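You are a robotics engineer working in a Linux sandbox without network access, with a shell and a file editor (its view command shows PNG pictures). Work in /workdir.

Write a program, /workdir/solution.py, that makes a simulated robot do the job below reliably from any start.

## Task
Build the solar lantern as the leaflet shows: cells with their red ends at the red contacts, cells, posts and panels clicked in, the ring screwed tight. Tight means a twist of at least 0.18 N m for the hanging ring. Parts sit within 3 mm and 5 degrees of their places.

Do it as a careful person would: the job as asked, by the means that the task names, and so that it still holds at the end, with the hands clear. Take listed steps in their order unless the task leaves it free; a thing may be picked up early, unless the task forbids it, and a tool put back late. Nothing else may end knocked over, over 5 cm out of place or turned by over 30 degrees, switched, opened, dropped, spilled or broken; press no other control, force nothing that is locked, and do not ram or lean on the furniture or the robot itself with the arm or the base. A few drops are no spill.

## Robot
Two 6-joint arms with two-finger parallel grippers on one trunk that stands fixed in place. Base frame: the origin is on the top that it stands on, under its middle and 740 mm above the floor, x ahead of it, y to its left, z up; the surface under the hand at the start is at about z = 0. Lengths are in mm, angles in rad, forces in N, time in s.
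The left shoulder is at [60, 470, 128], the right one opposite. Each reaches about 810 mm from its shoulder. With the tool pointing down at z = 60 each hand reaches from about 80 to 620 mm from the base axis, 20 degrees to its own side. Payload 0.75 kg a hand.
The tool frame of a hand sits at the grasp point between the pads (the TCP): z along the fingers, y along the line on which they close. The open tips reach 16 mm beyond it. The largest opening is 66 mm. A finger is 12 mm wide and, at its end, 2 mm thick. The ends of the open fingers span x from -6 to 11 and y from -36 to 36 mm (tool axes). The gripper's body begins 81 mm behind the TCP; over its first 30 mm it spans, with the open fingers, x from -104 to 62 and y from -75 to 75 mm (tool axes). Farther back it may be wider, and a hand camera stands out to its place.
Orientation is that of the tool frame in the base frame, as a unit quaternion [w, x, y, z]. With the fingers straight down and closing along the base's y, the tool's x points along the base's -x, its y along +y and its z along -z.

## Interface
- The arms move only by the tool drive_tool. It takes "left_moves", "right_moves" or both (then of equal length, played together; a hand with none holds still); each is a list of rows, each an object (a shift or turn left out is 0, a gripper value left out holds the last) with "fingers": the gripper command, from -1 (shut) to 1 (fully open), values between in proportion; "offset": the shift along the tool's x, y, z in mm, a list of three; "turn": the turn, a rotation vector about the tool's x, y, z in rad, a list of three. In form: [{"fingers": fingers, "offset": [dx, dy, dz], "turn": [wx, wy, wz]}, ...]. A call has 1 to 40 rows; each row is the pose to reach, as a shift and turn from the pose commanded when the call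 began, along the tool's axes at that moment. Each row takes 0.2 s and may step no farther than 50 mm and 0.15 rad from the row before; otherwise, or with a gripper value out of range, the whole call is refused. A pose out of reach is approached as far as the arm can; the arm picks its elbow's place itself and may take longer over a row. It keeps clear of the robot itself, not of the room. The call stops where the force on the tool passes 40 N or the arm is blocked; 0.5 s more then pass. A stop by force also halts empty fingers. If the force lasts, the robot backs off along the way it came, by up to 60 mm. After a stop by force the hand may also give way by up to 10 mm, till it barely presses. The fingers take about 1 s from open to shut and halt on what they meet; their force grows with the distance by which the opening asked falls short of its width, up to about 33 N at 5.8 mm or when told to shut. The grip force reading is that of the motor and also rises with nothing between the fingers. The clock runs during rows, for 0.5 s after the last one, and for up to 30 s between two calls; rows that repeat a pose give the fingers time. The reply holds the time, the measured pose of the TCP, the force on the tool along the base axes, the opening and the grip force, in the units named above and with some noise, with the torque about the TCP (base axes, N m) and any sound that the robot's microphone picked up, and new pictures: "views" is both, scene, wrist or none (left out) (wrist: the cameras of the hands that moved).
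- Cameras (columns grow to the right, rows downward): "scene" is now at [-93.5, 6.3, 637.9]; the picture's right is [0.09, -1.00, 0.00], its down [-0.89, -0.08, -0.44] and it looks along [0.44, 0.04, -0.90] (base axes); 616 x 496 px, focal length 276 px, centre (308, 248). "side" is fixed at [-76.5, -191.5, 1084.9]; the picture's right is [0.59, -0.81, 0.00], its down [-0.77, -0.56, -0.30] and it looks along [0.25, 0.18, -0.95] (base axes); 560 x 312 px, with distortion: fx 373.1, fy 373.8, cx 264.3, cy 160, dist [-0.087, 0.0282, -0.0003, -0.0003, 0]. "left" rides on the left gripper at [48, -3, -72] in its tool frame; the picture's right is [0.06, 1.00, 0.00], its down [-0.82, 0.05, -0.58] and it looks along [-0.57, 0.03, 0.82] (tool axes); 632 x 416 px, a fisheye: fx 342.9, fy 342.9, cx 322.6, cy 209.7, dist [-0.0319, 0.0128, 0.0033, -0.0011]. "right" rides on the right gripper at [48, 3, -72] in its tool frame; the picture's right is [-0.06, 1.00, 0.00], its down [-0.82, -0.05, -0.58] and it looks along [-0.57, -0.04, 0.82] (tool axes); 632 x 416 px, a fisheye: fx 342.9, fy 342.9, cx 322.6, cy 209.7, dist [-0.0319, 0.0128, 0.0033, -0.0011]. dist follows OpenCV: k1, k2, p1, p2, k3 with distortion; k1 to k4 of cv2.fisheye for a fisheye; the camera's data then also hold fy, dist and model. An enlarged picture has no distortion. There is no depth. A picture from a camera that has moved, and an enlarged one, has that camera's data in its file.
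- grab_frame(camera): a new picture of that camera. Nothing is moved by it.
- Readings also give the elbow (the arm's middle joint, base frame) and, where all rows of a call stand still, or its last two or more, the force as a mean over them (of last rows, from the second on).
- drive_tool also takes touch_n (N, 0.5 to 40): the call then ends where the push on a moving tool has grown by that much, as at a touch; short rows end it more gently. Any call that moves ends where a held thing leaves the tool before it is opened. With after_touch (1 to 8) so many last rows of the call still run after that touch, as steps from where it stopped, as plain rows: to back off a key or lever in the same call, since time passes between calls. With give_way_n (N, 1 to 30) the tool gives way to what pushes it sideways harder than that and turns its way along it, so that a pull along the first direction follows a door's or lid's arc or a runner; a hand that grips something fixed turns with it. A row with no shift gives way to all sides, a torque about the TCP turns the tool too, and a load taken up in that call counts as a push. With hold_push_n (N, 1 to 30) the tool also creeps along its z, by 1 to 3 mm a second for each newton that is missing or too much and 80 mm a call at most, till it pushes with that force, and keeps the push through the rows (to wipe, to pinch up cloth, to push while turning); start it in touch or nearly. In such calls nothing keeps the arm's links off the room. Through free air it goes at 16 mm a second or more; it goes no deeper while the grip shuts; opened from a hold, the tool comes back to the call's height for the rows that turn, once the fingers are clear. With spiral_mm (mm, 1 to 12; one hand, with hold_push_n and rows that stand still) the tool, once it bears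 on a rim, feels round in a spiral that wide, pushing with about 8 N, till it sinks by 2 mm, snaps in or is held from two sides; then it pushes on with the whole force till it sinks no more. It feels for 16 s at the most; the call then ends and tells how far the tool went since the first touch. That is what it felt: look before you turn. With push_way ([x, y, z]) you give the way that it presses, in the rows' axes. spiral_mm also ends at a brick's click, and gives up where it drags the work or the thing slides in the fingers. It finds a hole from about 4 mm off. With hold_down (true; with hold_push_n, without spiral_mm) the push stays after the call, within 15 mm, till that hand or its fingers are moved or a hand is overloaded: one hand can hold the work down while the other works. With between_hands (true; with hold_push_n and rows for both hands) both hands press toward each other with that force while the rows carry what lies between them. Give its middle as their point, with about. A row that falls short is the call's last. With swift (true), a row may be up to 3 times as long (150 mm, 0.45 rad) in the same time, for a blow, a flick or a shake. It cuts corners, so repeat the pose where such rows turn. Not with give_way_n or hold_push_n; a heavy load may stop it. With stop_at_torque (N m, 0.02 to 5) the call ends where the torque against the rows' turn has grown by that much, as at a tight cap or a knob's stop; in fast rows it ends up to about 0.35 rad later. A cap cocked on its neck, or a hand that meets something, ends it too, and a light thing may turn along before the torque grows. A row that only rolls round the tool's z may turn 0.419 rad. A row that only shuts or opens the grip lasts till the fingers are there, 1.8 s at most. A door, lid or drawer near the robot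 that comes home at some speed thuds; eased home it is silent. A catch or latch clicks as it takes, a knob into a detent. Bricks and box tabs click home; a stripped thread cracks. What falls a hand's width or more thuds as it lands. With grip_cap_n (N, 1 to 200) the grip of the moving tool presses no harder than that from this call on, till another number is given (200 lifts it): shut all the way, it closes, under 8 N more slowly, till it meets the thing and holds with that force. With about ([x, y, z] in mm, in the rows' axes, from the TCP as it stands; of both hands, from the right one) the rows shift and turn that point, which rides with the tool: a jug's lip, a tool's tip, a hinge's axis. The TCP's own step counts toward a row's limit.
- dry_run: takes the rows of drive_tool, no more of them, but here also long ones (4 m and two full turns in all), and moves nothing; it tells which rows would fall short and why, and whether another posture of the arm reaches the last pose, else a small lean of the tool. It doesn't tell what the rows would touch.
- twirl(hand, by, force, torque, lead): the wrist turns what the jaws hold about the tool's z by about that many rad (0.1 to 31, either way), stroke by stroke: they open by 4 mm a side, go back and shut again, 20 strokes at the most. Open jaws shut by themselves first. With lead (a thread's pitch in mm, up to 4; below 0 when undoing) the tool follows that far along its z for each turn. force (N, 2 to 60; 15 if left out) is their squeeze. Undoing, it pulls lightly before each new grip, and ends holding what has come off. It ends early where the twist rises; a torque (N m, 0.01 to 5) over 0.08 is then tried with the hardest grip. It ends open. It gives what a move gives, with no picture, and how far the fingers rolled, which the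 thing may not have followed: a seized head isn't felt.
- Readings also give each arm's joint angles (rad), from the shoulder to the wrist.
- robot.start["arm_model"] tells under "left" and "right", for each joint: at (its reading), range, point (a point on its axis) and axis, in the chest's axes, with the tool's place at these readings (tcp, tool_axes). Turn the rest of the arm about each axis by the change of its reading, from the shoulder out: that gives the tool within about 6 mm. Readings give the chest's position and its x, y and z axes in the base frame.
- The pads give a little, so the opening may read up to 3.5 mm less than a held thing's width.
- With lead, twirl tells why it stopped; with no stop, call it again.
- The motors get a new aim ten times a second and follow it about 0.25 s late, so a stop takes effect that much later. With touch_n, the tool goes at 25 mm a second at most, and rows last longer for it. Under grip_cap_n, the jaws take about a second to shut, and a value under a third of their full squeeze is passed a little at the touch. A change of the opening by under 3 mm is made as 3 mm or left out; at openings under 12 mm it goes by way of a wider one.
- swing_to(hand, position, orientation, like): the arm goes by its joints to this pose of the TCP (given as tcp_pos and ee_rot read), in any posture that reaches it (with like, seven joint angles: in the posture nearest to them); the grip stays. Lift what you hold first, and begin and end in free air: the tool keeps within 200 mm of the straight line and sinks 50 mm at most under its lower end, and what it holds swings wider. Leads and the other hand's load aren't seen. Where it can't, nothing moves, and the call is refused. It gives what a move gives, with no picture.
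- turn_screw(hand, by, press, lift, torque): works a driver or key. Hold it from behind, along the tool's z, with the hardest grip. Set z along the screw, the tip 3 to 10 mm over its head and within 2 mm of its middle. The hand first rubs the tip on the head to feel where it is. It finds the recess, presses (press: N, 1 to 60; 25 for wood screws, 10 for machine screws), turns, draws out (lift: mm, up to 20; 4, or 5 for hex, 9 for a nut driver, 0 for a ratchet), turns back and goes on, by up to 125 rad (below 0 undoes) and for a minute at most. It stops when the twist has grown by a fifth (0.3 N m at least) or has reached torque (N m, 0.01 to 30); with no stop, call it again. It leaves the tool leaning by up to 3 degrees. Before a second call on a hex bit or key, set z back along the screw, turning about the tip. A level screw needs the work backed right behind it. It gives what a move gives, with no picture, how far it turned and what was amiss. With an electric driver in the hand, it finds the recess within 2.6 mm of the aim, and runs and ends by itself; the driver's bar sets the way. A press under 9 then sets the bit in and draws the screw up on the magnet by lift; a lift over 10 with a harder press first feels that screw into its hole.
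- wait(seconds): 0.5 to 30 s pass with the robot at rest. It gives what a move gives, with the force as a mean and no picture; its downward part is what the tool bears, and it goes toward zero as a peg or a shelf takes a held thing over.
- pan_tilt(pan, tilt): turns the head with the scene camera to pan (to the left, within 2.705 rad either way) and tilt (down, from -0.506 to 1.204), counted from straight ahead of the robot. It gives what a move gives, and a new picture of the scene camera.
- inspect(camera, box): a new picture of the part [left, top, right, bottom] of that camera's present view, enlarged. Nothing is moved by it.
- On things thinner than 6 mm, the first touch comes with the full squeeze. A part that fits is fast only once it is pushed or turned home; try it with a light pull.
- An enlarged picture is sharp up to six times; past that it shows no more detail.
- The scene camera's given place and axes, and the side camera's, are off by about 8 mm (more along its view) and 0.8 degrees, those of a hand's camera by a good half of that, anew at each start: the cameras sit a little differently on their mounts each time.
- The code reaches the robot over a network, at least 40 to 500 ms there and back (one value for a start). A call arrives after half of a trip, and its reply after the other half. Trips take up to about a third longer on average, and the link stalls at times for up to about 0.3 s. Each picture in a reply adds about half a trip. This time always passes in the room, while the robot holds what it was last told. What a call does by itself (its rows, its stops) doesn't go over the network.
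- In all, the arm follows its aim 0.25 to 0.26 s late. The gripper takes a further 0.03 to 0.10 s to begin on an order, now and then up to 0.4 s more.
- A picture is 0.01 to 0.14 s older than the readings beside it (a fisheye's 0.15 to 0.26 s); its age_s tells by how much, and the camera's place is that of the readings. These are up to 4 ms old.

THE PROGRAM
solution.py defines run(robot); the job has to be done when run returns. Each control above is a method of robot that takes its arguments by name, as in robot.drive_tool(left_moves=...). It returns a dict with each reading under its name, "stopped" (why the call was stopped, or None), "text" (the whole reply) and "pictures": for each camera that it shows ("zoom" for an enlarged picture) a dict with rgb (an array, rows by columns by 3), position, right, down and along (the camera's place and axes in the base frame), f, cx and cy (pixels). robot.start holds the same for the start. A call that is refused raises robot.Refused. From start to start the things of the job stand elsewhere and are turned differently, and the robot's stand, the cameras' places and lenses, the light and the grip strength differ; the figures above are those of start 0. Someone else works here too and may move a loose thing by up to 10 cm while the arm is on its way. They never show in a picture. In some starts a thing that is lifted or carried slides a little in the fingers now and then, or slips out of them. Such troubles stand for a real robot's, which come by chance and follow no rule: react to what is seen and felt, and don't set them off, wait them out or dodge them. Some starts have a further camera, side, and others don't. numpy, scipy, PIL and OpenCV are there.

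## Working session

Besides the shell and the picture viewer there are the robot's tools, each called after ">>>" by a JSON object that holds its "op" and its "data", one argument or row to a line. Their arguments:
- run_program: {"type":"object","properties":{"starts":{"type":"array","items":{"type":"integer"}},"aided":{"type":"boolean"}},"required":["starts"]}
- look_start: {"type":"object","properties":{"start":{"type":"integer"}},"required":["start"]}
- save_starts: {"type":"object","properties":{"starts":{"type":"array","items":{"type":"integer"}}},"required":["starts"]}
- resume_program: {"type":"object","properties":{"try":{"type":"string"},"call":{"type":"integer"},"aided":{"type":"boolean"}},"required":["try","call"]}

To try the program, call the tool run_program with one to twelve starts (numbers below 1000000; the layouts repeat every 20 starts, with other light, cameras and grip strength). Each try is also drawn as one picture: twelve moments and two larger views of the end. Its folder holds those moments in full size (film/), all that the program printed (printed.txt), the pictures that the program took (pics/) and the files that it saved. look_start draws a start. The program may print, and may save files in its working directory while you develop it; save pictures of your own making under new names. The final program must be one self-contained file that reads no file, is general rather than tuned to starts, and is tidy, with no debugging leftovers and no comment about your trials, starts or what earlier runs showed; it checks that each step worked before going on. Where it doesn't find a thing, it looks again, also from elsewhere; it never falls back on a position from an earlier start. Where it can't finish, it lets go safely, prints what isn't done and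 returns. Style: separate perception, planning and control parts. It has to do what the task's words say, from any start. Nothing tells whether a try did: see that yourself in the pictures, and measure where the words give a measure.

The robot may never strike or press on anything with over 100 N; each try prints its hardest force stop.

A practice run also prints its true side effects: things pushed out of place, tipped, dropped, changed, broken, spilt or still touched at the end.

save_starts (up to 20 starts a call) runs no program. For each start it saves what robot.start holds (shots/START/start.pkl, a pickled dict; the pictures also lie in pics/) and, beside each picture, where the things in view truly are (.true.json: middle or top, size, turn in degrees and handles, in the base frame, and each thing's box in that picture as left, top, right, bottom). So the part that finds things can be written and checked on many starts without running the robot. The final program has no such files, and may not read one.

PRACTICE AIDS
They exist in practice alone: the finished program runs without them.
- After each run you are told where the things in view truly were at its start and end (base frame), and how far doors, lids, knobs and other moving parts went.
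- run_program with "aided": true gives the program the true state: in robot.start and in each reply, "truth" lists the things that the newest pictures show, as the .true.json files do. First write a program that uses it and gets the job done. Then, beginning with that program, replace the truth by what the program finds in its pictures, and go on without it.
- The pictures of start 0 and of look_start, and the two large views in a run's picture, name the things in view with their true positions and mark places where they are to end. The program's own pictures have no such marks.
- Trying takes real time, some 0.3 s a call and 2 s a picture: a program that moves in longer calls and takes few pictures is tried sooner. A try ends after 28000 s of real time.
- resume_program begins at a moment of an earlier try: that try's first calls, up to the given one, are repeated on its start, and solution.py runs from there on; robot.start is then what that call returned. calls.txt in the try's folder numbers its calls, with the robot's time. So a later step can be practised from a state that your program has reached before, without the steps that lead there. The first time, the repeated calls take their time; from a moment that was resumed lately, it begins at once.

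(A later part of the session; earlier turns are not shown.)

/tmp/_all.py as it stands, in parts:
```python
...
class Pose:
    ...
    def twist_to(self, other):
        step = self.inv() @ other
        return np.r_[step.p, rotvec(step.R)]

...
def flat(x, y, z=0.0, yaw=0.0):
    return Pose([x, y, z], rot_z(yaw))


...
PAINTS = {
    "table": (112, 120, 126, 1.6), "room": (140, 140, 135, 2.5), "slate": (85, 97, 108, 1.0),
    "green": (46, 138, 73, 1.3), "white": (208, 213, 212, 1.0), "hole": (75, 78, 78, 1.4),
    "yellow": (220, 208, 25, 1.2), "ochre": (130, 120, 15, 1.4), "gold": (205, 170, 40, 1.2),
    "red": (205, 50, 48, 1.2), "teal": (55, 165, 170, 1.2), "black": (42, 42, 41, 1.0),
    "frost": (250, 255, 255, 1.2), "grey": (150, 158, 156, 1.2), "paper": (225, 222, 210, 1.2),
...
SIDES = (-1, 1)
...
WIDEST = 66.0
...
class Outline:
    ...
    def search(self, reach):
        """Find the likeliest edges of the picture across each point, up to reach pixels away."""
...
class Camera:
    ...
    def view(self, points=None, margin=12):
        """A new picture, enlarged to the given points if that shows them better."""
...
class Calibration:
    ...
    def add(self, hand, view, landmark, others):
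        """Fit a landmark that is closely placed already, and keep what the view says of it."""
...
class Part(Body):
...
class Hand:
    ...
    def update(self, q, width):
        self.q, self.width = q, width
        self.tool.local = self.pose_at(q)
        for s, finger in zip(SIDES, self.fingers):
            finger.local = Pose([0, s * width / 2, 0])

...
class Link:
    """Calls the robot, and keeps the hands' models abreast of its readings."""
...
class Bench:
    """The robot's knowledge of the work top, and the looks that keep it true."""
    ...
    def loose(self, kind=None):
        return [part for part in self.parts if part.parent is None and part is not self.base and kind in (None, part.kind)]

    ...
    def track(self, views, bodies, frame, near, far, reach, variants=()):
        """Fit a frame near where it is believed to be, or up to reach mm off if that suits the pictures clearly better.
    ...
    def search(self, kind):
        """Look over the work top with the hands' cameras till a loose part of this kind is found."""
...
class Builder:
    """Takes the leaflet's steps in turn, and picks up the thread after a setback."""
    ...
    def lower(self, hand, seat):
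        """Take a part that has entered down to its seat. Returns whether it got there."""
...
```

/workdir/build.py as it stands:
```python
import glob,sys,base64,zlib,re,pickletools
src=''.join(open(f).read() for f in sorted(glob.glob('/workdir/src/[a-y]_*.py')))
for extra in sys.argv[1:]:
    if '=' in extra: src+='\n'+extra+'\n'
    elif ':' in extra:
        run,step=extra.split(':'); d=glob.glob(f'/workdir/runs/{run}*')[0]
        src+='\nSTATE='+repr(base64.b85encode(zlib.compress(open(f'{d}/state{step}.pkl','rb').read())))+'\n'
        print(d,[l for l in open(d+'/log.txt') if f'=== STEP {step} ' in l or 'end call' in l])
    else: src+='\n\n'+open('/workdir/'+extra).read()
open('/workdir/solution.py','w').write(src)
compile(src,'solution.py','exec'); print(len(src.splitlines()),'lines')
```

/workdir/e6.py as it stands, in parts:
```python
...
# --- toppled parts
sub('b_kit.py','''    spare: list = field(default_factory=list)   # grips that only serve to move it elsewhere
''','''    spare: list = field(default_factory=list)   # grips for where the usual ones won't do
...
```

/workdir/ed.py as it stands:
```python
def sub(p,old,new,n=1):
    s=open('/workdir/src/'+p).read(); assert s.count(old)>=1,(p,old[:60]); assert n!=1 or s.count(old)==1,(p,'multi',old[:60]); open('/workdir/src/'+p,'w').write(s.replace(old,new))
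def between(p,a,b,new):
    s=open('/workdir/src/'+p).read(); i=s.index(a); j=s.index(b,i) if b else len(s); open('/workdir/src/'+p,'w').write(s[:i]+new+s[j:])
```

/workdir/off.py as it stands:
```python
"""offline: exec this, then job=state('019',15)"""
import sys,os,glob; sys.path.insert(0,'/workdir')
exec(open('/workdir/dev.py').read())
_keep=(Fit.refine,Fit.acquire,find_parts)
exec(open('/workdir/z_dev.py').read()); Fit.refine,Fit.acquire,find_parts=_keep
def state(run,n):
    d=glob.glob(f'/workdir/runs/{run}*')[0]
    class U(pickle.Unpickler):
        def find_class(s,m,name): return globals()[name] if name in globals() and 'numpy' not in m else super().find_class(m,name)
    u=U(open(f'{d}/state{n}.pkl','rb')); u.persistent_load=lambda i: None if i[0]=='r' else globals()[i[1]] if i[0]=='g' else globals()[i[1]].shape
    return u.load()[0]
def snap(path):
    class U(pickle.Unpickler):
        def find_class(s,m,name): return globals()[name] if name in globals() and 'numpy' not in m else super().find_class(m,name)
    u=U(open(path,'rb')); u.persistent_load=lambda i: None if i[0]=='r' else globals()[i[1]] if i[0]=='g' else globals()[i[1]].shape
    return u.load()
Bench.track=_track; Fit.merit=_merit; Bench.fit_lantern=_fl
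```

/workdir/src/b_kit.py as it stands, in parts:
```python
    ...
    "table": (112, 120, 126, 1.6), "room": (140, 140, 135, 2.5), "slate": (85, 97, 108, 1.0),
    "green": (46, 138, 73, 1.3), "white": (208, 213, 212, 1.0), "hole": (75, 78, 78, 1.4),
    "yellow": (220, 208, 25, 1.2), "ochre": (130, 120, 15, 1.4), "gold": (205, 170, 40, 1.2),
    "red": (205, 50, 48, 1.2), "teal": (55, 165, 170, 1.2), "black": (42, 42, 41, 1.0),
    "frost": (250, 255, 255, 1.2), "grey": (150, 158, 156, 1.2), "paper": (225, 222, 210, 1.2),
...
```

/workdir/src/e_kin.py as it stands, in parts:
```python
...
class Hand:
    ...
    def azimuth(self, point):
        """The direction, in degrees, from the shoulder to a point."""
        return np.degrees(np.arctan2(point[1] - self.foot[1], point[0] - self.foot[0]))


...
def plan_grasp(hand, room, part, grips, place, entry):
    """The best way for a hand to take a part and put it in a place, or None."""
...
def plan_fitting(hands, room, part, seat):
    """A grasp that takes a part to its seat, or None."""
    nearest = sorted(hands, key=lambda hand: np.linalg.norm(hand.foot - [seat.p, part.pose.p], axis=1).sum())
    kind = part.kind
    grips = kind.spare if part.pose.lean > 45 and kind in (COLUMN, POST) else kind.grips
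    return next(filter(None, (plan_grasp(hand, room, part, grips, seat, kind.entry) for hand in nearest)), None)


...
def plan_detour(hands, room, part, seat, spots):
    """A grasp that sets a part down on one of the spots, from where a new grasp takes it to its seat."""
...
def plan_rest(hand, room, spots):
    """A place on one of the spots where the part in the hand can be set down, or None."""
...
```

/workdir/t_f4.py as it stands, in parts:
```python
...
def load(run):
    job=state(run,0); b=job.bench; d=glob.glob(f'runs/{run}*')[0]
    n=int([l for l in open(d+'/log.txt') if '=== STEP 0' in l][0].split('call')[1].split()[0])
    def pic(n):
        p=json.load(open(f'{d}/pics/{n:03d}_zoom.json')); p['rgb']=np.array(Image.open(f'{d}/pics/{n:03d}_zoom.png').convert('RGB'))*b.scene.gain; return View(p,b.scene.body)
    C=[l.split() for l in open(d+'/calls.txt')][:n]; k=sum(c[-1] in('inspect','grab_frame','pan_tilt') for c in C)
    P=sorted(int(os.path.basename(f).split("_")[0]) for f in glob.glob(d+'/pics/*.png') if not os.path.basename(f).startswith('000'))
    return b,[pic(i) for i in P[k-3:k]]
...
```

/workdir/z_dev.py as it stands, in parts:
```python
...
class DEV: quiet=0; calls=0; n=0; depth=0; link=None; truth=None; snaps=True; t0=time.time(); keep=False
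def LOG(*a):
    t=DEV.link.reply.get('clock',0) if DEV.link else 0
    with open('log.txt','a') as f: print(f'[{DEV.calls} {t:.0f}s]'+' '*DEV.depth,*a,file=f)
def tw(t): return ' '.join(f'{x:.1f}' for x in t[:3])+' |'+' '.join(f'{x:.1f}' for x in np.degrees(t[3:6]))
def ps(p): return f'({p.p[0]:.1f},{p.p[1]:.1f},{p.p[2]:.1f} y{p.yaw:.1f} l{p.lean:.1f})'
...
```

```bash
cd /workdir && cat > t_col2.py <<'EOF'
exec(open('/workdir/off.py').read())
files=sorted(glob.glob('runs/039*/k/*_track_ring.pkl')+glob.glob('runs/039*/k/*_track_seal.pkl')+glob.glob('runs/039*/k/*_track_roof.pkl'))
Y=[(220,208,25,1.2),(226,215,45,1.5)]
for f in files[int(sys.argv[1])::2]:
    out=[]
    for y in Y:
        PAINTS['yellow']=y
        bench,views,bodies,frame,*a=snap(f); before=frame.local
        r=bench.track(views,bodies,frame,*a); out.append(f'{r:.2f} [{tw(before.twist_to(frame.local))}]')
    print(f[9:],*out,flush=True)
EOF
(OMP_NUM_THREADS=1 python3 t_col2.py 0 > /tmp/c0.txt &  OMP_NUM_THREADS=1 python3 t_col2.py 1 > /tmp/c1.txt; wait); cat /tmp/c0.txt /tmp/c1.txt | sort | sed 's/-0.0/0/g; s/0\.0/0/g; s/.pkl//; s/start//; s/_track//' | cut -c1-120
```

```text
40/k/0661_roof 0.90 [0.5 -0.1 0.5 |-0.2 0 0.1] 0.92 [0.5 -0.1 0.5 |-0.2 0 0.1]
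40/k/0669_roof 0.63 [-0.1 0.1 0.1 |0 -0.1 -0.4] 0.82 [-0.1 0.1 0.1 |0.1 0 -0.4]
40/k/0673_roof 0.61 [-0.1 0.1 -0.1 |0 0.1 0.1] 0.82 [-0.1 0.1 -0.1 |0 0.1 0.1]
40/k/0689_roof 0.60 [0.1 -0.1 -0.3 |0 0.4 -0.2] 0.79 [0 -0.1 -0.3 |0 0.4 -0.2]
40/k/0705_seal 1.00 [-0.6 0 -0.2 |0 0 0] 1.00 [-0.6 0 -0.2 |0 0 0]
40/k/0713_seal 0.89 [-0.5 0.1 0.2 |0.2 0 0.1] 0.89 [-0.5 0.1 0.2 |0.2 0 0.1]
40/k/0717_seal 0.80 [-0.4 -0.1 0.8 |0.3 -0.1 -0.1] 0.80 [-0.4 -0.1 0.8 |0.3 -0.1 0]
40/k/0733_seal 0.70 [-0.1 0 0 |0.2 -0.1 0] 0.70 [-0.1 0 0 |0.2 -0.1 0]
40/k/0759_ring 0.93 [-0.5 -0.3 -0.1 |-0.1 -0.1 0.1] 0.93 [-0.5 -0.3 -0.1 |-0.1 -0.1 0.1]
40/k/0767_ring 0.96 [-0.8 -0.1 0.2 |0.3 0.4 0] 0.96 [-0.8 -0.1 0.2 |0.3 0.4 0]
40/k/0780_ring 0.89 [0.5 -1.1 -0.1 |0.1 0 -0.3] 0.89 [0.5 -1.1 -0.1 |0.1 0 -0.3]
40/k/0789_ring 0.84 [0.5 0.4 0.4 |-0.5 0.3 0.3] 0.84 [0.5 0.4 0.4 |-0.5 0.3 0.3]
40/k/0793_ring 0.84 [0.1 -0.2 -0.1 |-0.5 -0.3 -0.1] 0.84 [0.1 -0.2 0 |-0.5 -0.3 -0.1]
43/k/0613_roof 0.92 [0 -0.5 0.6 |0 -0.1 -0.1] 0.94 [0 -0.5 0.6 |0 -0.1 -0.1]
43/k/0621_roof 0.73 [0.7 0.1 0.2 |-0.1 0 -0.4] 0.88 [0.7 0.1 0.2 |-0.1 0 -0.4]
43/k/0625_roof 0.73 [0 0 0.1 |0 -0.1 0] 0.85 [0 0 0.1 |0 0 0]
43/k/0640_roof 0.74 [0 0.1 -0.2 |-0.2 -0.1 -0.2] 0.84 [0 0.1 -0.2 |-0.2 0 -0.2]
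43/k/0656_seal 1.00 [-0.5 0.2 -0.4 |-0.1 0.2 0] 1.00 [-0.5 0.2 -0.4 |-0.1 0.2 0]
43/k/0664_seal 0.87 [-0.7 0.1 0 |-0.1 0 0] 0.87 [-0.7 0.1 0 |-0.1 0 0]
43/k/0669_seal 0.64 [-2.1 0.1 2.5 |-0.6 0 -0.4] 0.64 [-2.1 0.1 2.5 |-0.7 0 -0.3]
43/k/0699_ring 0.94 [-1.0 0.1 -0.4 |0.1 0 0.7] 0.94 [-1.0 0.1 -0.4 |0.1 0 0.7]
43/k/0707_ring 0.92 [0 0 -0.1 |-0.1 0.1 1.1] 0.92 [0 0 -0.1 |-0.1 0.1 1.1]
43/k/0720_ring 0.90 [-1.1 0.5 -0.2 |0.1 0.1 1.1] 0.90 [-1.1 0.5 -0.2 |0.1 0.1 1.1]
43/k/0728_ring 0.89 [1.3 0.1 -1.9 |-0.1 -3.1 0.7] 0.89 [1.3 0.1 -1.9 |-0.1 -3.1 0.7]
43/k/0733_ring 0.63 [-0.2 0.2 -0.7 |0.5 0.8 1.1] 0.77 [-0.3 0.2 -0.7 |0.5 0.9 1.3]
43/k/0876_ring 0.85 [-1.1 -0.4 -6.0 |0 0.5 1.1] 0.85 [-1.1 -0.4 -6.0 |0 0.5 1.1]
44/k/0722_roof 0.93 [0.6 -0.9 -0.9 |0 0 0] 0.94 [0.6 -0.9 -0.9 |0 -0.1 0]
44/k/0730_roof 0.75 [0.3 0.3 0.6 |0.1 0.2 -0.4] 0.86 [0.3 0.3 0.6 |0.1 0.2 -0.4]
44/k/0734_roof 0.69 [0 0.1 0.1 |0 -0.1 0] 0.85 [0 0.1 0 |0 -0.1 0]
44/k/0749_roof 0.66 [0 0.1 0.2 |-0.1 0.1 -0.2] 0.81 [0 0.1 0.2 |-0.1 0.2 -0.1]
44/k/0765_seal 1.00 [-0.7 0.1 -0.4 |0 0 0] 1.00 [-0.7 0.1 -0.4 |0 0 0]
44/k/0774_seal 0.85 [-0.6 0.1 0.5 |-0.2 0 -0.1] 0.85 [-0.6 0.1 0.5 |-0.2 0 -0.1]
44/k/0778_seal 0.78 [-0.6 0 0.7 |0.6 -0.1 0.6] 0.78 [-0.6 0 0.7 |0.6 -0.1 0.6]
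44/k/0803_ring 0.89 [-0.8 0.2 0.3 |0.4 0 -0.4] 0.89 [-0.8 0.2 0.3 |0.4 0 -0.4]
44/k/0813_ring 0.87 [-0.1 -0.1 -0.4 |-0.1 -0.3 -1.0] 0.87 [-0.1 -0.1 -0.4 |-0.1 -0.3 -1.0]
44/k/0831_ring 0.97 [0.4 0.1 0 |-0.4 -0.1 -0.9] 0.97 [0.4 0.1 0 |-0.4 -0.1 -0.9]
44/k/0839_ring 0.92 [-0.1 0.3 -0.8 |-0.7 -0.2 -1.0] 0.92 [-0.1 0.3 -0.8 |-0.7 -0.2 -1.0]
44/k/0856_ring 0.98 [3.0 -0.3 -0.1 |-0.4 -0.1 -1.1] 0.98 [3.0 -0.3 -0.1 |-0.4 -0.1 -1.1]
44/k/0864_ring 0.94 [-0.5 0.2 -0.7 |-0.6 -0.3 -0.6] 0.94 [-0.5 0.2 -0.7 |-0.6 -0.3 -0.6]
44/k/0881_ring 0.97 [3.8 0.2 -0.1 |-0.4 0 -0.8] 0.97 [3.8 0.2 -0.1 |-0.4 0 -0.8]
44/k/0889_ring 0.93 [-2.1 0.2 -1.2 |-0.1 -1.1 -0.9] 0.93 [-2.1 0.2 -1.2 |-0.1 -1.1 -0.9]
44/k/0901_ring 0.91 [0.6 -0.3 -0.2 |-0.5 0 -0.5] 0.91 [0.6 -0.3 -0.2 |-0.5 0 -0.5]
44/k/0909_ring 0.78 [3.5 0 -0.9 |0.3 -7.5 -1.5] 0.78 [3.5 0 -0.9 |0.3 -7.5 -1.5]
44/k/0913_ring 0.74 [-0.4 0.1 0.6 |0.1 0.8 1.2] 0.74 [-0.5 0.1 0.6 |0.1 0.8 1.2]
48/k/0671_roof 0.29 [0.8 -8.8 0.3 |-0.1 0 0] 0.29 [0.8 -8.8 0.2 |-0.1 0 0]
48/k/0681_roof 0.91 [0.9 0.5 1.0 |-0.3 -0.1 0.1] 0.95 [0.9 0.5 1.0 |-0.3 -0.1 0.1]
48/k/0689_roof 0.79 [-0.3 0 -0.7 |0 -0.4 -0.1] 0.79 [-0.3 0 -0.7 |0.1 -0.4 -0.1]
48/k/0693_roof 0.62 [0.1 -0.1 -0.1 |0 0 -0.1] 0.82 [0 -0.1 -0.1 |0 0.1 -0.1]
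48/k/0708_roof 0.64 [0.3 -0.1 0.1 |0.2 -0.1 -0.1] 0.78 [0.1 -0.2 -0.1 |0.1 0 -0.2]
48/k/0724_seal 1.00 [-0.5 -0.1 0 |0 0 0] 1.00 [-0.5 -0.1 0 |0 0 0]
48/k/0732_seal 0.88 [-0.6 -0.1 0 |0 0 0.1] 0.88 [-0.6 -0.1 0 |0 0 0.1]
48/k/0736_seal 0.69 [-1.4 -0.1 1.7 |1.0 0 0.8] 0.65 [-1.7 -0.1 2.1 |1.0 0 0.8]
48/k/0763_ring 0.96 [-0.8 -0.1 0.4 |0 0 0] 0.96 [-0.8 -0.1 0.4 |0 0 0]
48/k/0771_ring 0.89 [-0.3 0.1 -0.6 |-0.4 0 -0.3] 0.89 [-0.3 0.1 -0.6 |-0.4 0 -0.3]
48/k/0784_ring 0.90 [-0.3 0.6 -0.6 |-0.1 0.1 -0.5] 0.90 [-0.3 0.6 -0.6 |-0.1 0.1 -0.5]
48/k/0792_ring 0.90 [1.2 0.2 -1.3 |-0.6 -1.5 -0.2] 0.90 [1.2 0.2 -1.3 |-0.6 -1.5 -0.2]
48/k/0797_ring 0.31 [-0.6 -0.2 -1.1 |0.5 -1.6 -0.7] 0.72 [-0.5 -0.2 -1.1 |0.6 -1.9 -0.9]
48/k/0802_ring 0.27 [-0.9 -0.2 -1.3 |0.5 -0.9 -0.6] 0.72 [0.3 -0.2 -0.9 |0.6 -3.8 -1.1]
48/k/0808_ring 0.27 [-1.0 -0.2 -1.4 |0.6 -2.4 -0.6] 0.67 [-0.5 -0.2 -1.3 |0.5 -3.5 -0.7]
48/k/0826_ring 0.93 [-2.5 0.4 -0.6 |-0.3 0.1 0.8] 0.93 [-2.5 0.4 -0.6 |-0.3 0.1 0.8]
48/k/0834_ring 0.90 [0.3 0 -1.2 |0 -0.4 0] 0.90 [0.3 0 -1.2 |0 -0.4 0]
48/k/0839_ring 0.34 [-0.1 -0.1 -0.7 |-0.2 0.7 -0.8] 0.74 [-0.1 -0.1 -0.6 |-0.2 0.6 -0.9]
49/k/0712_roof 0.89 [0.4 -0.1 0 |-0.1 0.1 0.1] 0.92 [0.4 -0.1 0 |-0.1 0.1 0.1]
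49/k/0721_roof 0.68 [-0.3 0.1 -0.1 |0.2 -0.1 -0.1] 0.83 [-0.3 0.1 -0.1 |0.3 -0.1 -0.1]
49/k/0725_roof 0.63 [0.1 0.1 0.1 |0.1 -0.1 -0.1] 0.83 [0.1 0.1 0 |0.1 -0.1 -0.1]
49/k/0740_roof 0.65 [0 0.1 -0.4 |0 0.9 -0.1] 0.81 [0 0.1 -0.5 |0 0.9 -0.1]
49/k/0756_seal 1.00 [-0.7 -0.5 -0.3 |0 0 0] 1.00 [-0.7 -0.5 -0.3 |0 0 0]
49/k/0764_seal 0.88 [-0.5 -0.1 -0.1 |-0.1 0 -0.1] 0.88 [-0.5 -0.1 -0.1 |-0.1 0 -0.1]
49/k/0768_seal 0.77 [-0.2 0 0.2 |0.1 0 0] 0.78 [-0.2 0 0.2 |0.1 0 0]
49/k/0794_ring 0.95 [-1.2 -0.3 0 |-0.3 -0.1 0.6] 0.95 [-1.2 -0.3 0 |-0.3 -0.1 0.6]
49/k/0802_ring 0.96 [-0.5 0 -0.9 |-0.8 0.4 -0.2] 0.96 [-0.5 0 -0.9 |-0.8 0.4 -0.2]
49/k/0814_ring 0.92 [-1.5 -0.3 0.1 |0.3 0 -0.6] 0.92 [-1.5 -0.3 0.1 |0.3 0 -0.6]
49/k/0822_ring 0.92 [2.0 -0.1 -2.5 |0.1 -0.7 0.1] 0.92 [2.0 -0.1 -2.5 |0.1 -0.7 0.1]
49/k/0826_ring 0.88 [0 -0.1 -0.4 |0 0.1 0.5] 0.89 [0 -0.1 -0.4 |0 0.1 0.5]
50/k/0639_roof 0.94 [0.2 -0.3 0.3 |-0.2 0.1 0] 0.95 [0.2 -0.3 0.3 |-0.2 0.2 0]
50/k/0647_roof 0.84 [-0.7 -0.1 -1.1 |0.1 -0.1 -0.1] 0.85 [-0.7 -0.1 -1.1 |0.1 -0.1 -0.1]
50/k/0651_roof 0.67 [-0.2 0.1 0 |0 0 0] 0.83 [-0.1 0.1 0 |0 -0.1 0]
50/k/0666_roof 0.68 [-0.1 0 0 |-0.1 0 -0.1] 0.82 [-0.1 0 0 |-0.1 0 -0.1]
50/k/0682_seal 1.00 [-1.0 0.1 -0.8 |0.1 0.2 0] 1.00 [-1.0 0.1 -0.8 |0.1 0.2 0]
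50/k/0690_seal 0.88 [-0.6 -0.1 -0.1 |0.3 0 0] 0.88 [-0.6 -0.1 -0.1 |0.3 0 0]
50/k/0694_seal 0.76 [0 0 -0.1 |-0.1 0 0] 0.72 [-0.1 0 -0.1 |0.1 0 0.2]
50/k/0711_seal 0.75 [-0.5 0 0.4 |0.8 0 0.4] 0.75 [-0.8 0 0.8 |1.0 0 0.5]
50/k/0740_ring 0.90 [-0.9 0.5 -0.4 |0.3 0 -0.2] 0.90 [-0.9 0.5 -0.4 |0.3 0 -0.2]
50/k/0748_ring 0.87 [-0.6 0 0 |0.2 -0.3 -0.3] 0.87 [-0.6 0 0 |0.2 -0.3 -0.3]
50/k/0761_ring 0.92 [-3.0 -1.2 -0.3 |-0.3 0 0.4] 0.92 [-3.0 -1.2 -0.3 |-0.3 0 0.4]
50/k/0771_ring 0.91 [0.4 0 -0.1 |0.1 0.1 0.3] 0.91 [0.4 0 -0.1 |0.1 0.1 0.3]
50/k/0776_ring 0.51 [-0.1 0.2 -0.2 |0.4 0.3 1.3] 0.77 [0 0.2 -0.1 |0.4 0.1 1.4]
51/k/0636_roof 0.81 [-0.6 -0.1 0 |0 -0.1 0] 0.93 [-0.6 -0.1 0 |0 -0.1 0]
51/k/0644_roof 0.74 [0 0.2 -1.6 |0.2 -0.8 -0.1] 0.80 [-0.8 0.2 -1.3 |0.2 -0.5 0]
51/k/0648_roof 0.73 [-2.6 -1.8 3.5 |0.3 -0.4 -0.3] 0.81 [-0.6 0.1 0.2 |0 0.2 -0.1]
51/k/0664_roof 0.73 [-0.6 -0.6 0.6 |0 -0.4 0] 0.77 [-1.1 -0.6 0.8 |0 -0.3 0]
51/k/0680_seal 1.00 [-0.4 -0.6 -0.3 |0 0 0] 1.00 [-0.4 -0.6 -0.3 |0 0 0]
51/k/0688_seal 0.88 [-0.6 0 -0.5 |0.1 0 0.1] 0.88 [-0.6 0 -0.5 |0.1 0 0.1]
51/k/0693_seal 0.71 [-1.3 -0.1 1.7 |1.3 0 0.8] 0.70 [-1.3 -0.1 1.5 |1.4 0 1.0]
51/k/0717_ring 0.94 [-1.3 -0.4 0.2 |-0.2 0 0.5] 0.94 [-1.3 -0.4 0.2 |-0.2 0 0.5]
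51/k/0725_ring 0.88 [-0.1 0.2 -1.1 |-0.1 0.1 0.3] 0.88 [-0.1 0.2 -1.1 |-0.1 0.1 0.3]
51/k/0738_ring 0.94 [-3.3 -0.7 0.7 |0.2 0 0.3] 0.94 [-3.3 -0.7 0.7 |0.2 0 0.3]
51/k/0748_ring 0.90 [0.1 -0.1 -0.1 |1.3 0 0.3] 0.90 [0.1 -0.1 -0.1 |1.3 0 0.3]
51/k/0753_ring 0.52 [-0.1 0.1 0.1 |0 0.2 0.8] 0.84 [-0.1 0.1 0 |0 0.1 0.8]
51/k/0769_ring 0.59 [0.2 0.3 0.9 |-0.8 0.3 -0.6] 0.80 [0.1 0.3 1.2 |-0.8 0.3 -0.3]
52/k/0659_roof 0.80 [-0.5 0 0.2 |0.1 -0.1 0] 0.93 [-0.5 0 0.2 |0.1 -0.1 0]
52/k/0667_roof 0.79 [0.2 0.1 -0.4 |0.3 0.1 -0.1] 0.86 [0.2 0.1 -0.4 |0.3 0.1 -0.1]
52/k/0671_roof 0.53 [-0.2 -2.0 3.6 |0.4 -0.1 -0.1] 0.75 [0.1 0.1 0 |0 0 0]
52/k/0687_roof 0.61 [0.2 -0.5 0.1 |0 -0.4 0.1] 0.59 [0.9 -0.6 -0.3 |-0.1 -0.7 0.1]
52/k/0703_seal 1.00 [-0.6 -0.2 -0.5 |0.2 0.3 0] 1.00 [-0.6 -0.2 -0.5 |0.2 0.3 0]
52/k/0711_seal 0.87 [-0.1 -0.1 0.2 |-0.1 0 -0.1] 0.87 [-0.1 -0.1 0.2 |-0.1 0 -0.1]
52/k/0715_seal 0.71 [-0.1 -0.1 0.1 |-0.4 0 -0.4] 0.69 [-0.1 -0.1 0.1 |-0.4 0 -0.4]
52/k/0741_ring 0.90 [-0.4 -0.1 0 |-0.1 0 -0.2] 0.90 [-0.4 -0.1 0 |-0.1 0 -0.2]
52/k/0749_ring 0.87 [-0.7 0 -0.4 |0.2 -0.2 -0.2] 0.87 [-0.7 0 -0.4 |0.2 -0.2 -0.2]
52/k/0762_ring 0.95 [-2.9 -1.5 0.5 |0.1 0 -0.1] 0.95 [-2.9 -1.5 0.5 |0.1 0 -0.1]
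52/k/0770_ring 0.94 [0.2 0 -1.5 |0.8 0.1 0.6] 0.94 [0.2 0 -1.5 |0.8 0.1 0.6]
52/k/0775_ring 0.41 [0 0.1 -0.3 |0.2 0.2 0.4] 0.81 [0.1 0.1 -0.3 |0.1 0.1 0.4]
```

```bash
cd /workdir && cat t_pl3.py; cat t_pl2.py; cat t_ly.py; cat > t_col3.py <<'EOF'
exec(open('/workdir/off.py').read())
files=sorted(glob.glob('runs/039*/k/*_track_cell.pkl')+glob.glob('runs/039*/k/*_track_base.pkl'))
Y=[dict(green=(46,138,73,1.3),teal=(55,165,170,1.2)),dict(green=(58,138,82,1.5),teal=(68,165,166,1.4))]
for f in files[int(sys.argv[1])::2]:
    out=[]
    for y in Y:
        PAINTS.update(y)
        bench,views,bodies,frame,*a=snap(f); before=frame.local
        r=bench.track(views,bodies,frame,*a); out+=[r,*before.twist_to(frame.local)[:3]]
    print(f[-8:-4],*out,flush=True)
EOF
(OMP_NUM_THREADS=1 python3 t_col3.py 0 > /tmp/c0.txt &  OMP_NUM_THREADS=1 python3 t_col3.py 1 > /tmp/c1.txt; wait); python3 -c "
import numpy as np
L=[l.split() for f in ('/tmp/c0.txt','/tmp/c1.txt') for l in open(f)]
for k in ('cell','base'):
    a=np.array([l[1:] for l in L if l[0]==k],float); print(k,len(a),np.percentile(a[:,0],[0,10,50]).round(2),np.percentile(a[:,4],[0,10,50]).round(2),np.percentile(np.linalg.norm(a[:,1:4]-a[:,5:8],axis=1),[50,90,100]).round(2))"
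```

```text
exec(open('/workdir/t_plan.py').read().split("if __name__")[0])
for st in map(int,sys.argv[1:]):
    hands,parts=world(st); base=parts[0]; fix=[Body(foot_shape(),Pose(h.foot)) for h in hands]+[Body(mast_shape()),Body(leaflet_shape(),flat(345,0))]
    trays=[tray_under([p for p in parts[1:] if p.pose.p[1]*s>0]) for s in SIDES]
    base.local=plan_stand(base,base.pose,fix+parts[1:]+trays)
    out=[]; t=time.time()
    for kind,seat in STEPS:
        part=min([p for p in parts if p.kind is kind and p.parent is None],key=lambda p:abs(p.pose.p[1]))
        room=Room([p for p in parts+fix if p is not part])
        if kind in (CELL,RING):
          g=plan_fitting(hands,room,part,base.pose@seat)
          if not g:
            d=plan_detour(hands,room,part,base.pose@seat,bare_spots(kind,[p for p in parts+fix if p is not part]+trays))
            out.append(kind.name[:3]+str(part.pose.p[:2].round())+('-detour' if d else '-NONE'))
        part.parent=base; part.local=seat
    print(st,f'{base.pose.p[:2].round()} {base.pose.yaw:.0f}',' '.join(out),f'{time.time()-t:.0f}s',flush=True)
exec(open('/workdir/t_plan.py').read().split("if __name__")[0])
for st in range(int(sys.argv[1]),20,2):
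    hands,parts=world(st); base=parts[0]; fix=[Body(foot_shape(),Pose(h.foot)) for h in hands]+[Body(mast_shape()),Body(leaflet_shape(),flat(345,0))]
    base.local=plan_stand(base,base.pose,fix+parts[1:])
    out=[]; t=time.time()
    for kind,seat in STEPS:
        part=min([p for p in parts if p.kind is kind and p.parent is None],key=lambda p:abs(p.pose.p[1]))
        room=Room([p for p in parts+fix if p is not part])
        if kind is RING: part.local=flat(110,-70,0,-90)
        g=plan_fitting(hands,room,part,base.pose@seat)
        if not g: out.append('NONE-'+kind.name[:3])
        elif kind in PANES: out.append(f'{kind.name[:1]}{g.hand.side[0]}{kind.grips.index(g.grip)}')
        part.parent=base; part.local=seat
    print(st,f'{base.pose.p[:2].round()} {base.pose.yaw:.0f}',' '.join(out),f'{time.time()-t:.0f}s',flush=True)
exec(open('/workdir/t_plan.py').read().split("if __name__")[0])
rng=np.random.default_rng(int(sys.argv[1]))
for st in (3,10) if sys.argv[1]=='0' else (14,8):
    hands,parts=world(st); base=parts[0]; fix=[Body(foot_shape(),Pose(h.foot)) for h in hands]+[Body(mast_shape()),Body(leaflet_shape(),flat(345,0))]
    base.local=plan_stand(base,base.pose,fix+parts[1:])
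    for kind,seat in STEPS:
        part=min([p for p in parts if p.kind is kind and p.parent is None],key=lambda p:abs(p.pose.p[1]))
        others=[p for p in parts+fix if p is not part]; room=Room(others); home=part.pose
        if kind.falls and (kind is not POST or seat.p[0]*seat.p[1]>0):
            out=[]; t=time.time()
            while len(out)<8:
                xy=home.p[:2]+(base.pose.p[:2]-home.p[:2])*rng.uniform(0,.8)+rng.normal(0,30,2)
                part.local=flat(*xy,0,rng.uniform(0,360))@kind.falls[0]
                if room.clearance([(part.shape,part.pose)])<1: continue
                g=plan_fitting(hands,room,part,base.pose@seat)
                d=None if g else plan_detour(hands,room,part,base.pose@seat,bare_spots(kind,others)[:12])
                out.append(g.hand.side[0] if g else 'D' if d else f'NONE{ps(part.pose)}')
            print(st,kind.name,' '.join(out),f'{time.time()-t:.0f}s',flush=True)
        part.parent=base; part.local=seat
cell 52 [0.65 0.67 0.93] [0.65 0.72 0.94] [0.02 0.06 0.13]
base 8 [0.7  0.71 0.76] [0.73 0.74 0.78] [0.01 0.03 0.05]
```

```bash
cd /workdir && cat > /tmp/e2.py <<'EOF'
from ed import *
sub('b_kit.py','"yellow": (220, 208, 25, 1.2)','"yellow": (226, 215, 45, 1.5)')
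sub('b_kit.py','"green": (46, 138, 73, 1.3)','"green": (54, 138, 79, 1.45)')
sub('b_kit.py','"teal": (55, 165, 170, 1.2)','"teal": (63, 165, 168, 1.35)')
EOF
PYTHONPATH=/workdir python3 /tmp/e2.py; grep -c "def wind_back" src/h_job.py; grep -n "226, 215" src/b_kit.py | wc -l
for r in runs/0[23]*; do grep -a -H "! install" $r/log.txt 2>/dev/null | grep -a "slipped\|not seen" | sed 's/runs.//; s/.log.txt//; s/! install//' ; done | cut -c1-120; ls runs/039_start49; grep -a -B12 -A6 "slipped" runs/039_start49/log.txt | head -40 | cut -c1-200
```

```text
1
1
026_start17:[239 543s]   the cell slipped out of the fingers
037_start35:[692 1085s]   the roof slipped out of the fingers
037_start35:[712 1120s]   the roof slipped out of the fingers
038_start43:[597 859s]   the narrow pane is not seen in the fingers
038_start44:[579 929s]   the narrow pane is not seen in the fingers
038_start47:[275 552s]   the LED column slipped out of the fingers
039_start43:[865 1297s]   the ring slipped out of the fingers
039_start48:[797 1270s]   the ring is not seen in the fingers
039_start48:[802 1280s]   the ring is not seen in the fingers
039_start48:[808 1300s]   the ring is not seen in the fingers
039_start49:[981 1650s]   the solar panel slipped out of the fingers
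calls.txt
film
film.png
k
log.txt
o
pics
printed.txt
solution.py
state0r1.pkl
state1.pkl
state10.pkl
state11.pkl
state12.pkl
state13.pkl
state14.pkl
state15.pkl
state16.pkl
state16r1.pkl
state16r2.pkl
state16r3.pkl
state16r4.pkl
state16r5.pkl
state16r6.pkl
state16r7.pkl
state2.pkl
state3.pkl
state4.pkl
state5.pkl
state6.pkl
state7.pkl
state8.pkl
state9.pkl
[968 1631s]     > locate right solar panel
[971 1632s]      track solar panel [288, 289] 1.00/291 0.96/235  => -1.1 0.7 -0.2 |-0.2 -0.4 -0.1
[971 1632s]     < locate 1.34 
[973 1636s]     < slide (16.2,-232.9,54.2 y-89.8 l170.4)  miss [-0.7  -0.96 -0.22][ 0.05  0.06 -0.13] F[-1.2  1.1  3.3] w37.8
[974 1638s]     < slide (16.2,-229.6,34.5 y-89.8 l170.4)  miss [1.67 0.39 0.57][ 0.19 -0.38  0.26] F[0.7 1.2 3. ] w37.8
[975 1640s]     < slide (16.2,-229.6,34.5 y-89.8 l170.4)  miss [ 0.94 -0.01 -0.59][-0.12 -0.13 -0.25] F[ 3.3 -3.1  0.8] w37.8
[977 1643s]    < slide (16.3,-229.0,58.7 y-90.1 l170.3)  miss [ 0.35 -1.4  -0.  ][-0.14 -0.05 -0.21] F[ 0.9 -0.2 -4.7] w25.0
[977 1643s]    > check_grip right
[980 1644s]     track solar panel [290, 291] 0.93/296 0.88/164 | 0.90/291 0.72/132 | 0.67/218 0.99/174 | 0.93/295 0.88/163  => -0.1 -0.1 -0.2 |-0.1 0.1 -0.7
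[980 1644s]  < fetch right 
[980 1644s]  > insert right (0.0,31.0,128.8 y0.0 l0.0)
[981 1650s]    CALL drive_tool stopped in row 7 (right hand): the held thing left the tool; the commanded pose is now the measured one ['stopped in row 7 (right hand): the held thing left the tool; th
[981 1650s]    ! travel the solar panel slipped out of the fingers
[981 1650s]   ! insert the solar panel slipped out of the fingers
[981 1650s]  ! install the solar panel slipped out of the fingers
[981 1650s] === STEP 16r1 call 981
[981 1650s] > recover
[981 1650s]  > withdraw left
[981 1650s]  > withdraw right
[983 1656s]  < travel Room (340.0,-422.9,240.0 y-170.5 l180.0)  miss [ 0.82  1.58 -0.2 ][0.15 0.02 0.76] F[-6.  -0.3 -3.5] w0.0
[983 1656s]  > find_lantern
```

```bash
cd /workdir && cat > t_sl.py <<'EOF'
import glob,re
for d in sorted(glob.glob('runs/03[5-9]*')):
    L=open(d+'/log.txt',errors='ignore').read().split('\n'); out=[]; steps=0
    for i,l in enumerate(L):
        if '=== STEP' in l: steps+=1
        if 'track' in l and '=>' in l and any('check_grip' in x for x in L[i-2:i]):
            v=[float(x) for x in l.split('=>')[1].replace('|',' ').split()]
            if abs(v[2])>3.9 or abs(v[0])>4.5 or abs(v[4])>5: out.append(l.split('track')[1].split('[')[0].strip()+l.split()[0]+str(v[:3:2]+[v[4]]))
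        if 'left the tool' in l: out.append('DROP '+l.split()[0]+' '+re.search(r'row \d+',l).group()+' '+L[i+1].split('!')[-1][:30])
    print(d[5:],steps,'; '.join(out))
EOF
python3 t_sl.py; grep -a -B14 -A3 "left the tool" runs/038_start47/log.txt | cut -c1-170;  grep -a -B8 -A3 "left the tool" runs/037_start35/log.txt | cut -c1-170
```

```text
035_start27 0 
036_start27 0 
037_start27 28 
037_start34 36 
037_start35 28 DROP [692 row 6  slide the roof slipped out of; DROP [712 row 15  travel the roof slipped out o
037_start38 22 seal[679[-0.9, 0.8, -5.3]
038_start40 21 
038_start41 24 
038_start42 22 
038_start43 21 
038_start44 19 
038_start45 20 
038_start46 20 
038_start47 22 DROP [275 row 6  travel the LED column slipped
039_start40 20 
039_start43 20 
039_start44 39 ring[909[3.5, -0.9, -7.7]; solar panel[1072[1.3, -0.6, -13.2]
039_start48 26 
039_start49 32 DROP [981 row 7  travel the solar panel slippe
039_start50 18 
039_start51 18 
039_start52 18 
[260 521s]   > take LED column Grasp
[260 521s]    > grasp LED column Grasp
[261 530s]     < travel Room (260.8,-329.1,104.8 y-3.0 l168.0)  miss [-0.65  0.02  0.39][-0.26  0.02 -0.23] F[1.3 0.6 3. ] w50.9
[262 531s]     > locate right LED column
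[265 532s]      track LED column [105, 106] 0.91/456 0.96/210 | 0.89/442 0.97/211 | 0.88/440 0.95/209 | 0.92/455 0.96/208  => 1.5 0.8 1.3 |-0.0 -0.6 2.4
[265 532s]     < locate 2.11 
[267 538s]     < slide (256.4,-328.0,81.7 y-0.6 l168.5)  miss [-0.   -0.04  0.33][ 0.03  0.24 -0.07] F[1.8 0.1 3.3] w36.8
[268 540s]     < slide (252.4,-328.0,62.1 y-0.6 l168.5)  miss [0.07 1.73 0.79][-0.28  0.1   0.31] F[1.6 1.  2.7] w36.8
[269 542s]     < slide (252.4,-328.0,62.1 y-0.6 l168.5)  miss [ 0.39  1.04 -0.24][-0.01 -0.19  0.05] F[ 4.8  3.5 -1.2] w36.8
[271 545s]    < slide (252.5,-327.5,86.8 y-0.6 l168.5)  miss [-0.9  -0.58  0.49][-0.22  0.43  0.26] F[ 0.   0.1 -5.1] w22.9
[271 545s]    > check_grip right
[274 547s]     track LED column [107, 108] 0.83/457 0.97/186 | 0.83/460 0.97/190 | 0.83/459 0.98/190 | 0.83/459 0.97/190  => -0.0 0.1 -0.9 |-0.0 0.1 0.1
[274 547s]  < fetch right 
[274 547s]  > insert right (0.0,0.0,51.0 y0.0 l0.0)
[275 552s]    CALL drive_tool stopped in row 6 (right hand): the held thing left the tool; the commanded pose is now the measured one ['stopped in row 6 (right hand): the
[275 552s]    ! travel the LED column slipped out of the fingers
[275 552s]   ! insert the LED column slipped out of the fingers
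[275 552s]  ! install the LED column slipped out of the fingers
[681 1063s]    > grasp roof Grasp
[682 1068s]     < travel Room (340.0,422.9,240.0 y170.5 l180.0)  miss [-0.18  0.19 -1.8 ][ 0.13  0.47 -0.18] F[ 6.1 -2.5  3.9] w27.9
[683 1073s]     < travel Room (231.0,-218.6,83.1 y-89.9 l168.0)  miss [-0.26  0.69  0.1 ][-0.07 -0.12  0.14] F[ 1.9 -0.8  3.8] w66.0
[684 1074s]     > locate right roof
[687 1075s]      track roof [211, 212] 0.69/394 0.85/294 | 0.69/396 0.85/295 | 0.70/400 0.85/294 | 0.69/397 0.85/295  => -0.3 -0.1 0.9 |0.1 -0.3 -0.1
[687 1075s]     < locate 0.98 
[689 1080s]     < slide (230.9,-212.8,59.6 y-90.1 l168.3)  miss [ 0.71 -0.52  0.17][ 0.3   0.02 -0.41] F[1.6 0.3 2.1] w38.1
[690 1082s]     < slide (230.9,-208.7,40.0 y-90.1 l168.3)  miss [ 0.05 -0.77  0.16][-0.19 -0.03  0.19] F[1.1 0.3 3.1] w38.1
[692 1085s]     CALL drive_tool stopped in row 6 (right hand): the held thing left the tool; the commanded pose is now the measured one ['stopped in row 6 (right hand): t
[692 1085s]     ! slide the roof slipped out of the fingers
[692 1085s]    ! take the roof slipped out of the fingers
[692 1085s]   ! fetch the roof slipped out of the fingers
--
[703 1102s]     < locate 1.06 
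[705 1107s]     < slide (230.2,-212.1,59.7 y-89.4 l168.2)  miss [-0.14 -0.12 -0.07][ 0.1  -0.13  0.17] F[1.7 0.6 3.2] w38.1
[706 1109s]     < slide (230.2,-208.0,40.2 y-89.4 l168.2)  miss [ 0.01 -0.31  0.13][-0.04 -0.21 -0.08] F[0.9 0.7 3.4] w38.1
[708 1112s]    < slide (229.6,-208.1,64.3 y-89.2 l168.3)  miss [-1.17  0.12 -2.29][0.03 0.3  0.3 ] F[-0.7  0.3 -5.2] w24.3
[708 1112s]    > check_grip right
[711 1114s]     track roof [219, 220] 0.69/124 0.82/249 | 0.68/132 0.56/162 | 0.69/124 0.81/249 | 0.66/120 0.82/248  => 1.6 -0.3 -1.5 |-0.2 -0.5 0.1
[711 1114s]  < fetch right 
[711 1114s]  > insert right (0.0,0.0,118.2 y0.0 l0.0)
[712 1120s]    CALL drive_tool stopped in row 15 (right hand): the held thing left the tool; the commanded pose is now the measured one ['stopped in row 15 (right hand): 
[712 1120s]    ! travel the roof slipped out of the fingers
[712 1120s]   ! insert the roof slipped out of the fingers
[712 1120s]  ! install the roof slipped out of the fingers
```

```bash
cd /workdir && cat > x_drop.py <<'EOF'
import random
DROPS=(); ROWS=(3,14); DEV.armed=False; DEV.dropped=set(); DEV.lost=None
_insert=Builder.insert
def insert(job,hand,seat):
    DEV.armed=job.done in DROPS and job.done not in DEV.dropped and not job.setbacks; DEV.step=job.done
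    try: return _insert(job,hand,seat)
    finally: DEV.armed=False
Builder.insert=insert
_call2=Link.call
def call2(self,name,**k):
    side=next((s for s in ('left','right') if s+'_moves' in k),None)
    if DEV.armed and name=='drive_tool' and len(k[side+'_moves'])>16:
        DEV.armed=False; DEV.dropped.add(DEV.step); hand=next(h for h in self.hands if h.side==side)
        n=random.randint(*ROWS); rows=[dict(r) for r in k[side+'_moves'][:n+1]]
        rows[n-2]['fingers']=min(1,2*(hand.width+7)/WIDEST-1)
        _call2(self,name,**{side+'_moves':rows}); LOG('DROP',hand.load.kind.name,'row',n,ps(hand.load.pose)); DEV.lost=hand.load.kind
        r=_call2(self,name,**{side+'_moves':[{'fingers':-1}]})
        return dict(r,stopped='the held thing left the tool')
    return _call2(self,name,**k)
Link.call=call2
_survey=Bench.survey
def survey(b):
    _survey(b)
    if DEV.lost:
        b.scene.view(); T=DEV.truth or []; T=T['things'] if isinstance(T,dict) else T
        LOG('LANDED',[(x['centre'],x['yaw'],x['tilt'],x['foot_top_z']) for x in T if DEV.lost.name.split()[-1].lower() in x['name'].lower()],'seen',[ps(p.pose) for p in b.loose(DEV.lost)]); DEV.lost=None
Bench.survey=survey
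EOF
cat > /tmp/e3.py <<'EOF'
from ed import *
between('e_kin.py','def plan_detour(','def plan_rest(','''def plan_detour(hands, room, part, seat, spots):
    """A grasp that sets a part down on one of the spots, from where a new grasp takes it to its seat.

    A spot is preferred from which that works even if the part is set down a little amiss."""
    kind, narrow = part.kind, None
    for spot, hand, turn in itertools.product(spots if kind.stand is not None else (), hands, (0, 35, -35, 90)):
        place = flat(*spot, kind.stand, hand.azimuth(spot) + turn)
        grasp = plan_grasp(hand, room, part, kind.grips + kind.spare, place, 0)
        if grasp and plan_fitting(hands, room, Part(kind, grasp.put), seat):
            if all(plan_fitting(hands, room, Part(kind, grasp.put @ flat(4 * s, 4 * t, 0, 6 * s)), seat) for s in SIDES for t in SIDES):
                return grasp
            narrow = narrow or grasp
    return narrow


''')
EOF
cp ed.py /tmp/ed.py; python3 /tmp/e3.py; sed -i 's/plan_stand(base,base.pose,/plan_stand(base,/' t_pl2.py t_pl3.py t_ly.py t_plan.py; (OMP_NUM_THREADS=1 python3 t_pl3.py 0 2 4 6 8 10 12 14 16 18 > /tmp/c0.txt &  OMP_NUM_THREADS=1 python3 t_pl3.py 1 3 5 7 9 11 13 15 17 19 > /tmp/c1.txt; wait); cat /tmp/c0.txt /tmp/c1.txt
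```

```text
0 [205.  25.] -71 rin[  75. -330.]-detour 4s
2 [205.  25.] -110 rin[  75. -330.]-detour 4s
4 [205.  25.] -90 rin[  75. -330.]-detour 6s
6 [205.  25.] -81 rin[  75. -330.]-detour 5s
8 [205.  25.] -106 rin[  75. -330.]-detour 4s
10 [205.  25.] -53 rin[  75. -330.]-detour 12s
12 [205.  25.] -105 rin[  75. -330.]-detour 4s
14 [205.  25.] -71 rin[  75. -330.]-detour 5s
16 [205.  25.] -106 rin[  75. -330.]-detour 4s
18 [205.  25.] -72 rin[  75. -330.]-detour 4s
1 [205.  25.] -77 rin[  75. -330.]-detour 5s
3 [205.  25.] -92 rin[  75. -330.]-detour 4s
5 [205.  25.] -101 rin[  75. -330.]-detour 4s
7 [205.  25.] -73 rin[  75. -330.]-detour 4s
9 [205.  25.] -76 rin[  75. -330.]-detour 4s
11 [205.  25.] -100 rin[  75. -330.]-detour 4s
13 [205.  25.] -106 rin[  75. -330.]-detour 4s
15 [205.  25.] -107 rin[  75. -330.]-detour 4s
17 [205.  25.] -93 rin[  75. -330.]-detour 4s
19 [205.  25.] -89 rin[  75. -330.]-detour 6s
```

```bash
cd /workdir && python3 build.py z_dev.py x_job.py x_drop.py "DROPS=(0,1,2,4,13,14,16,17)"
```

```text
2608 lines
```

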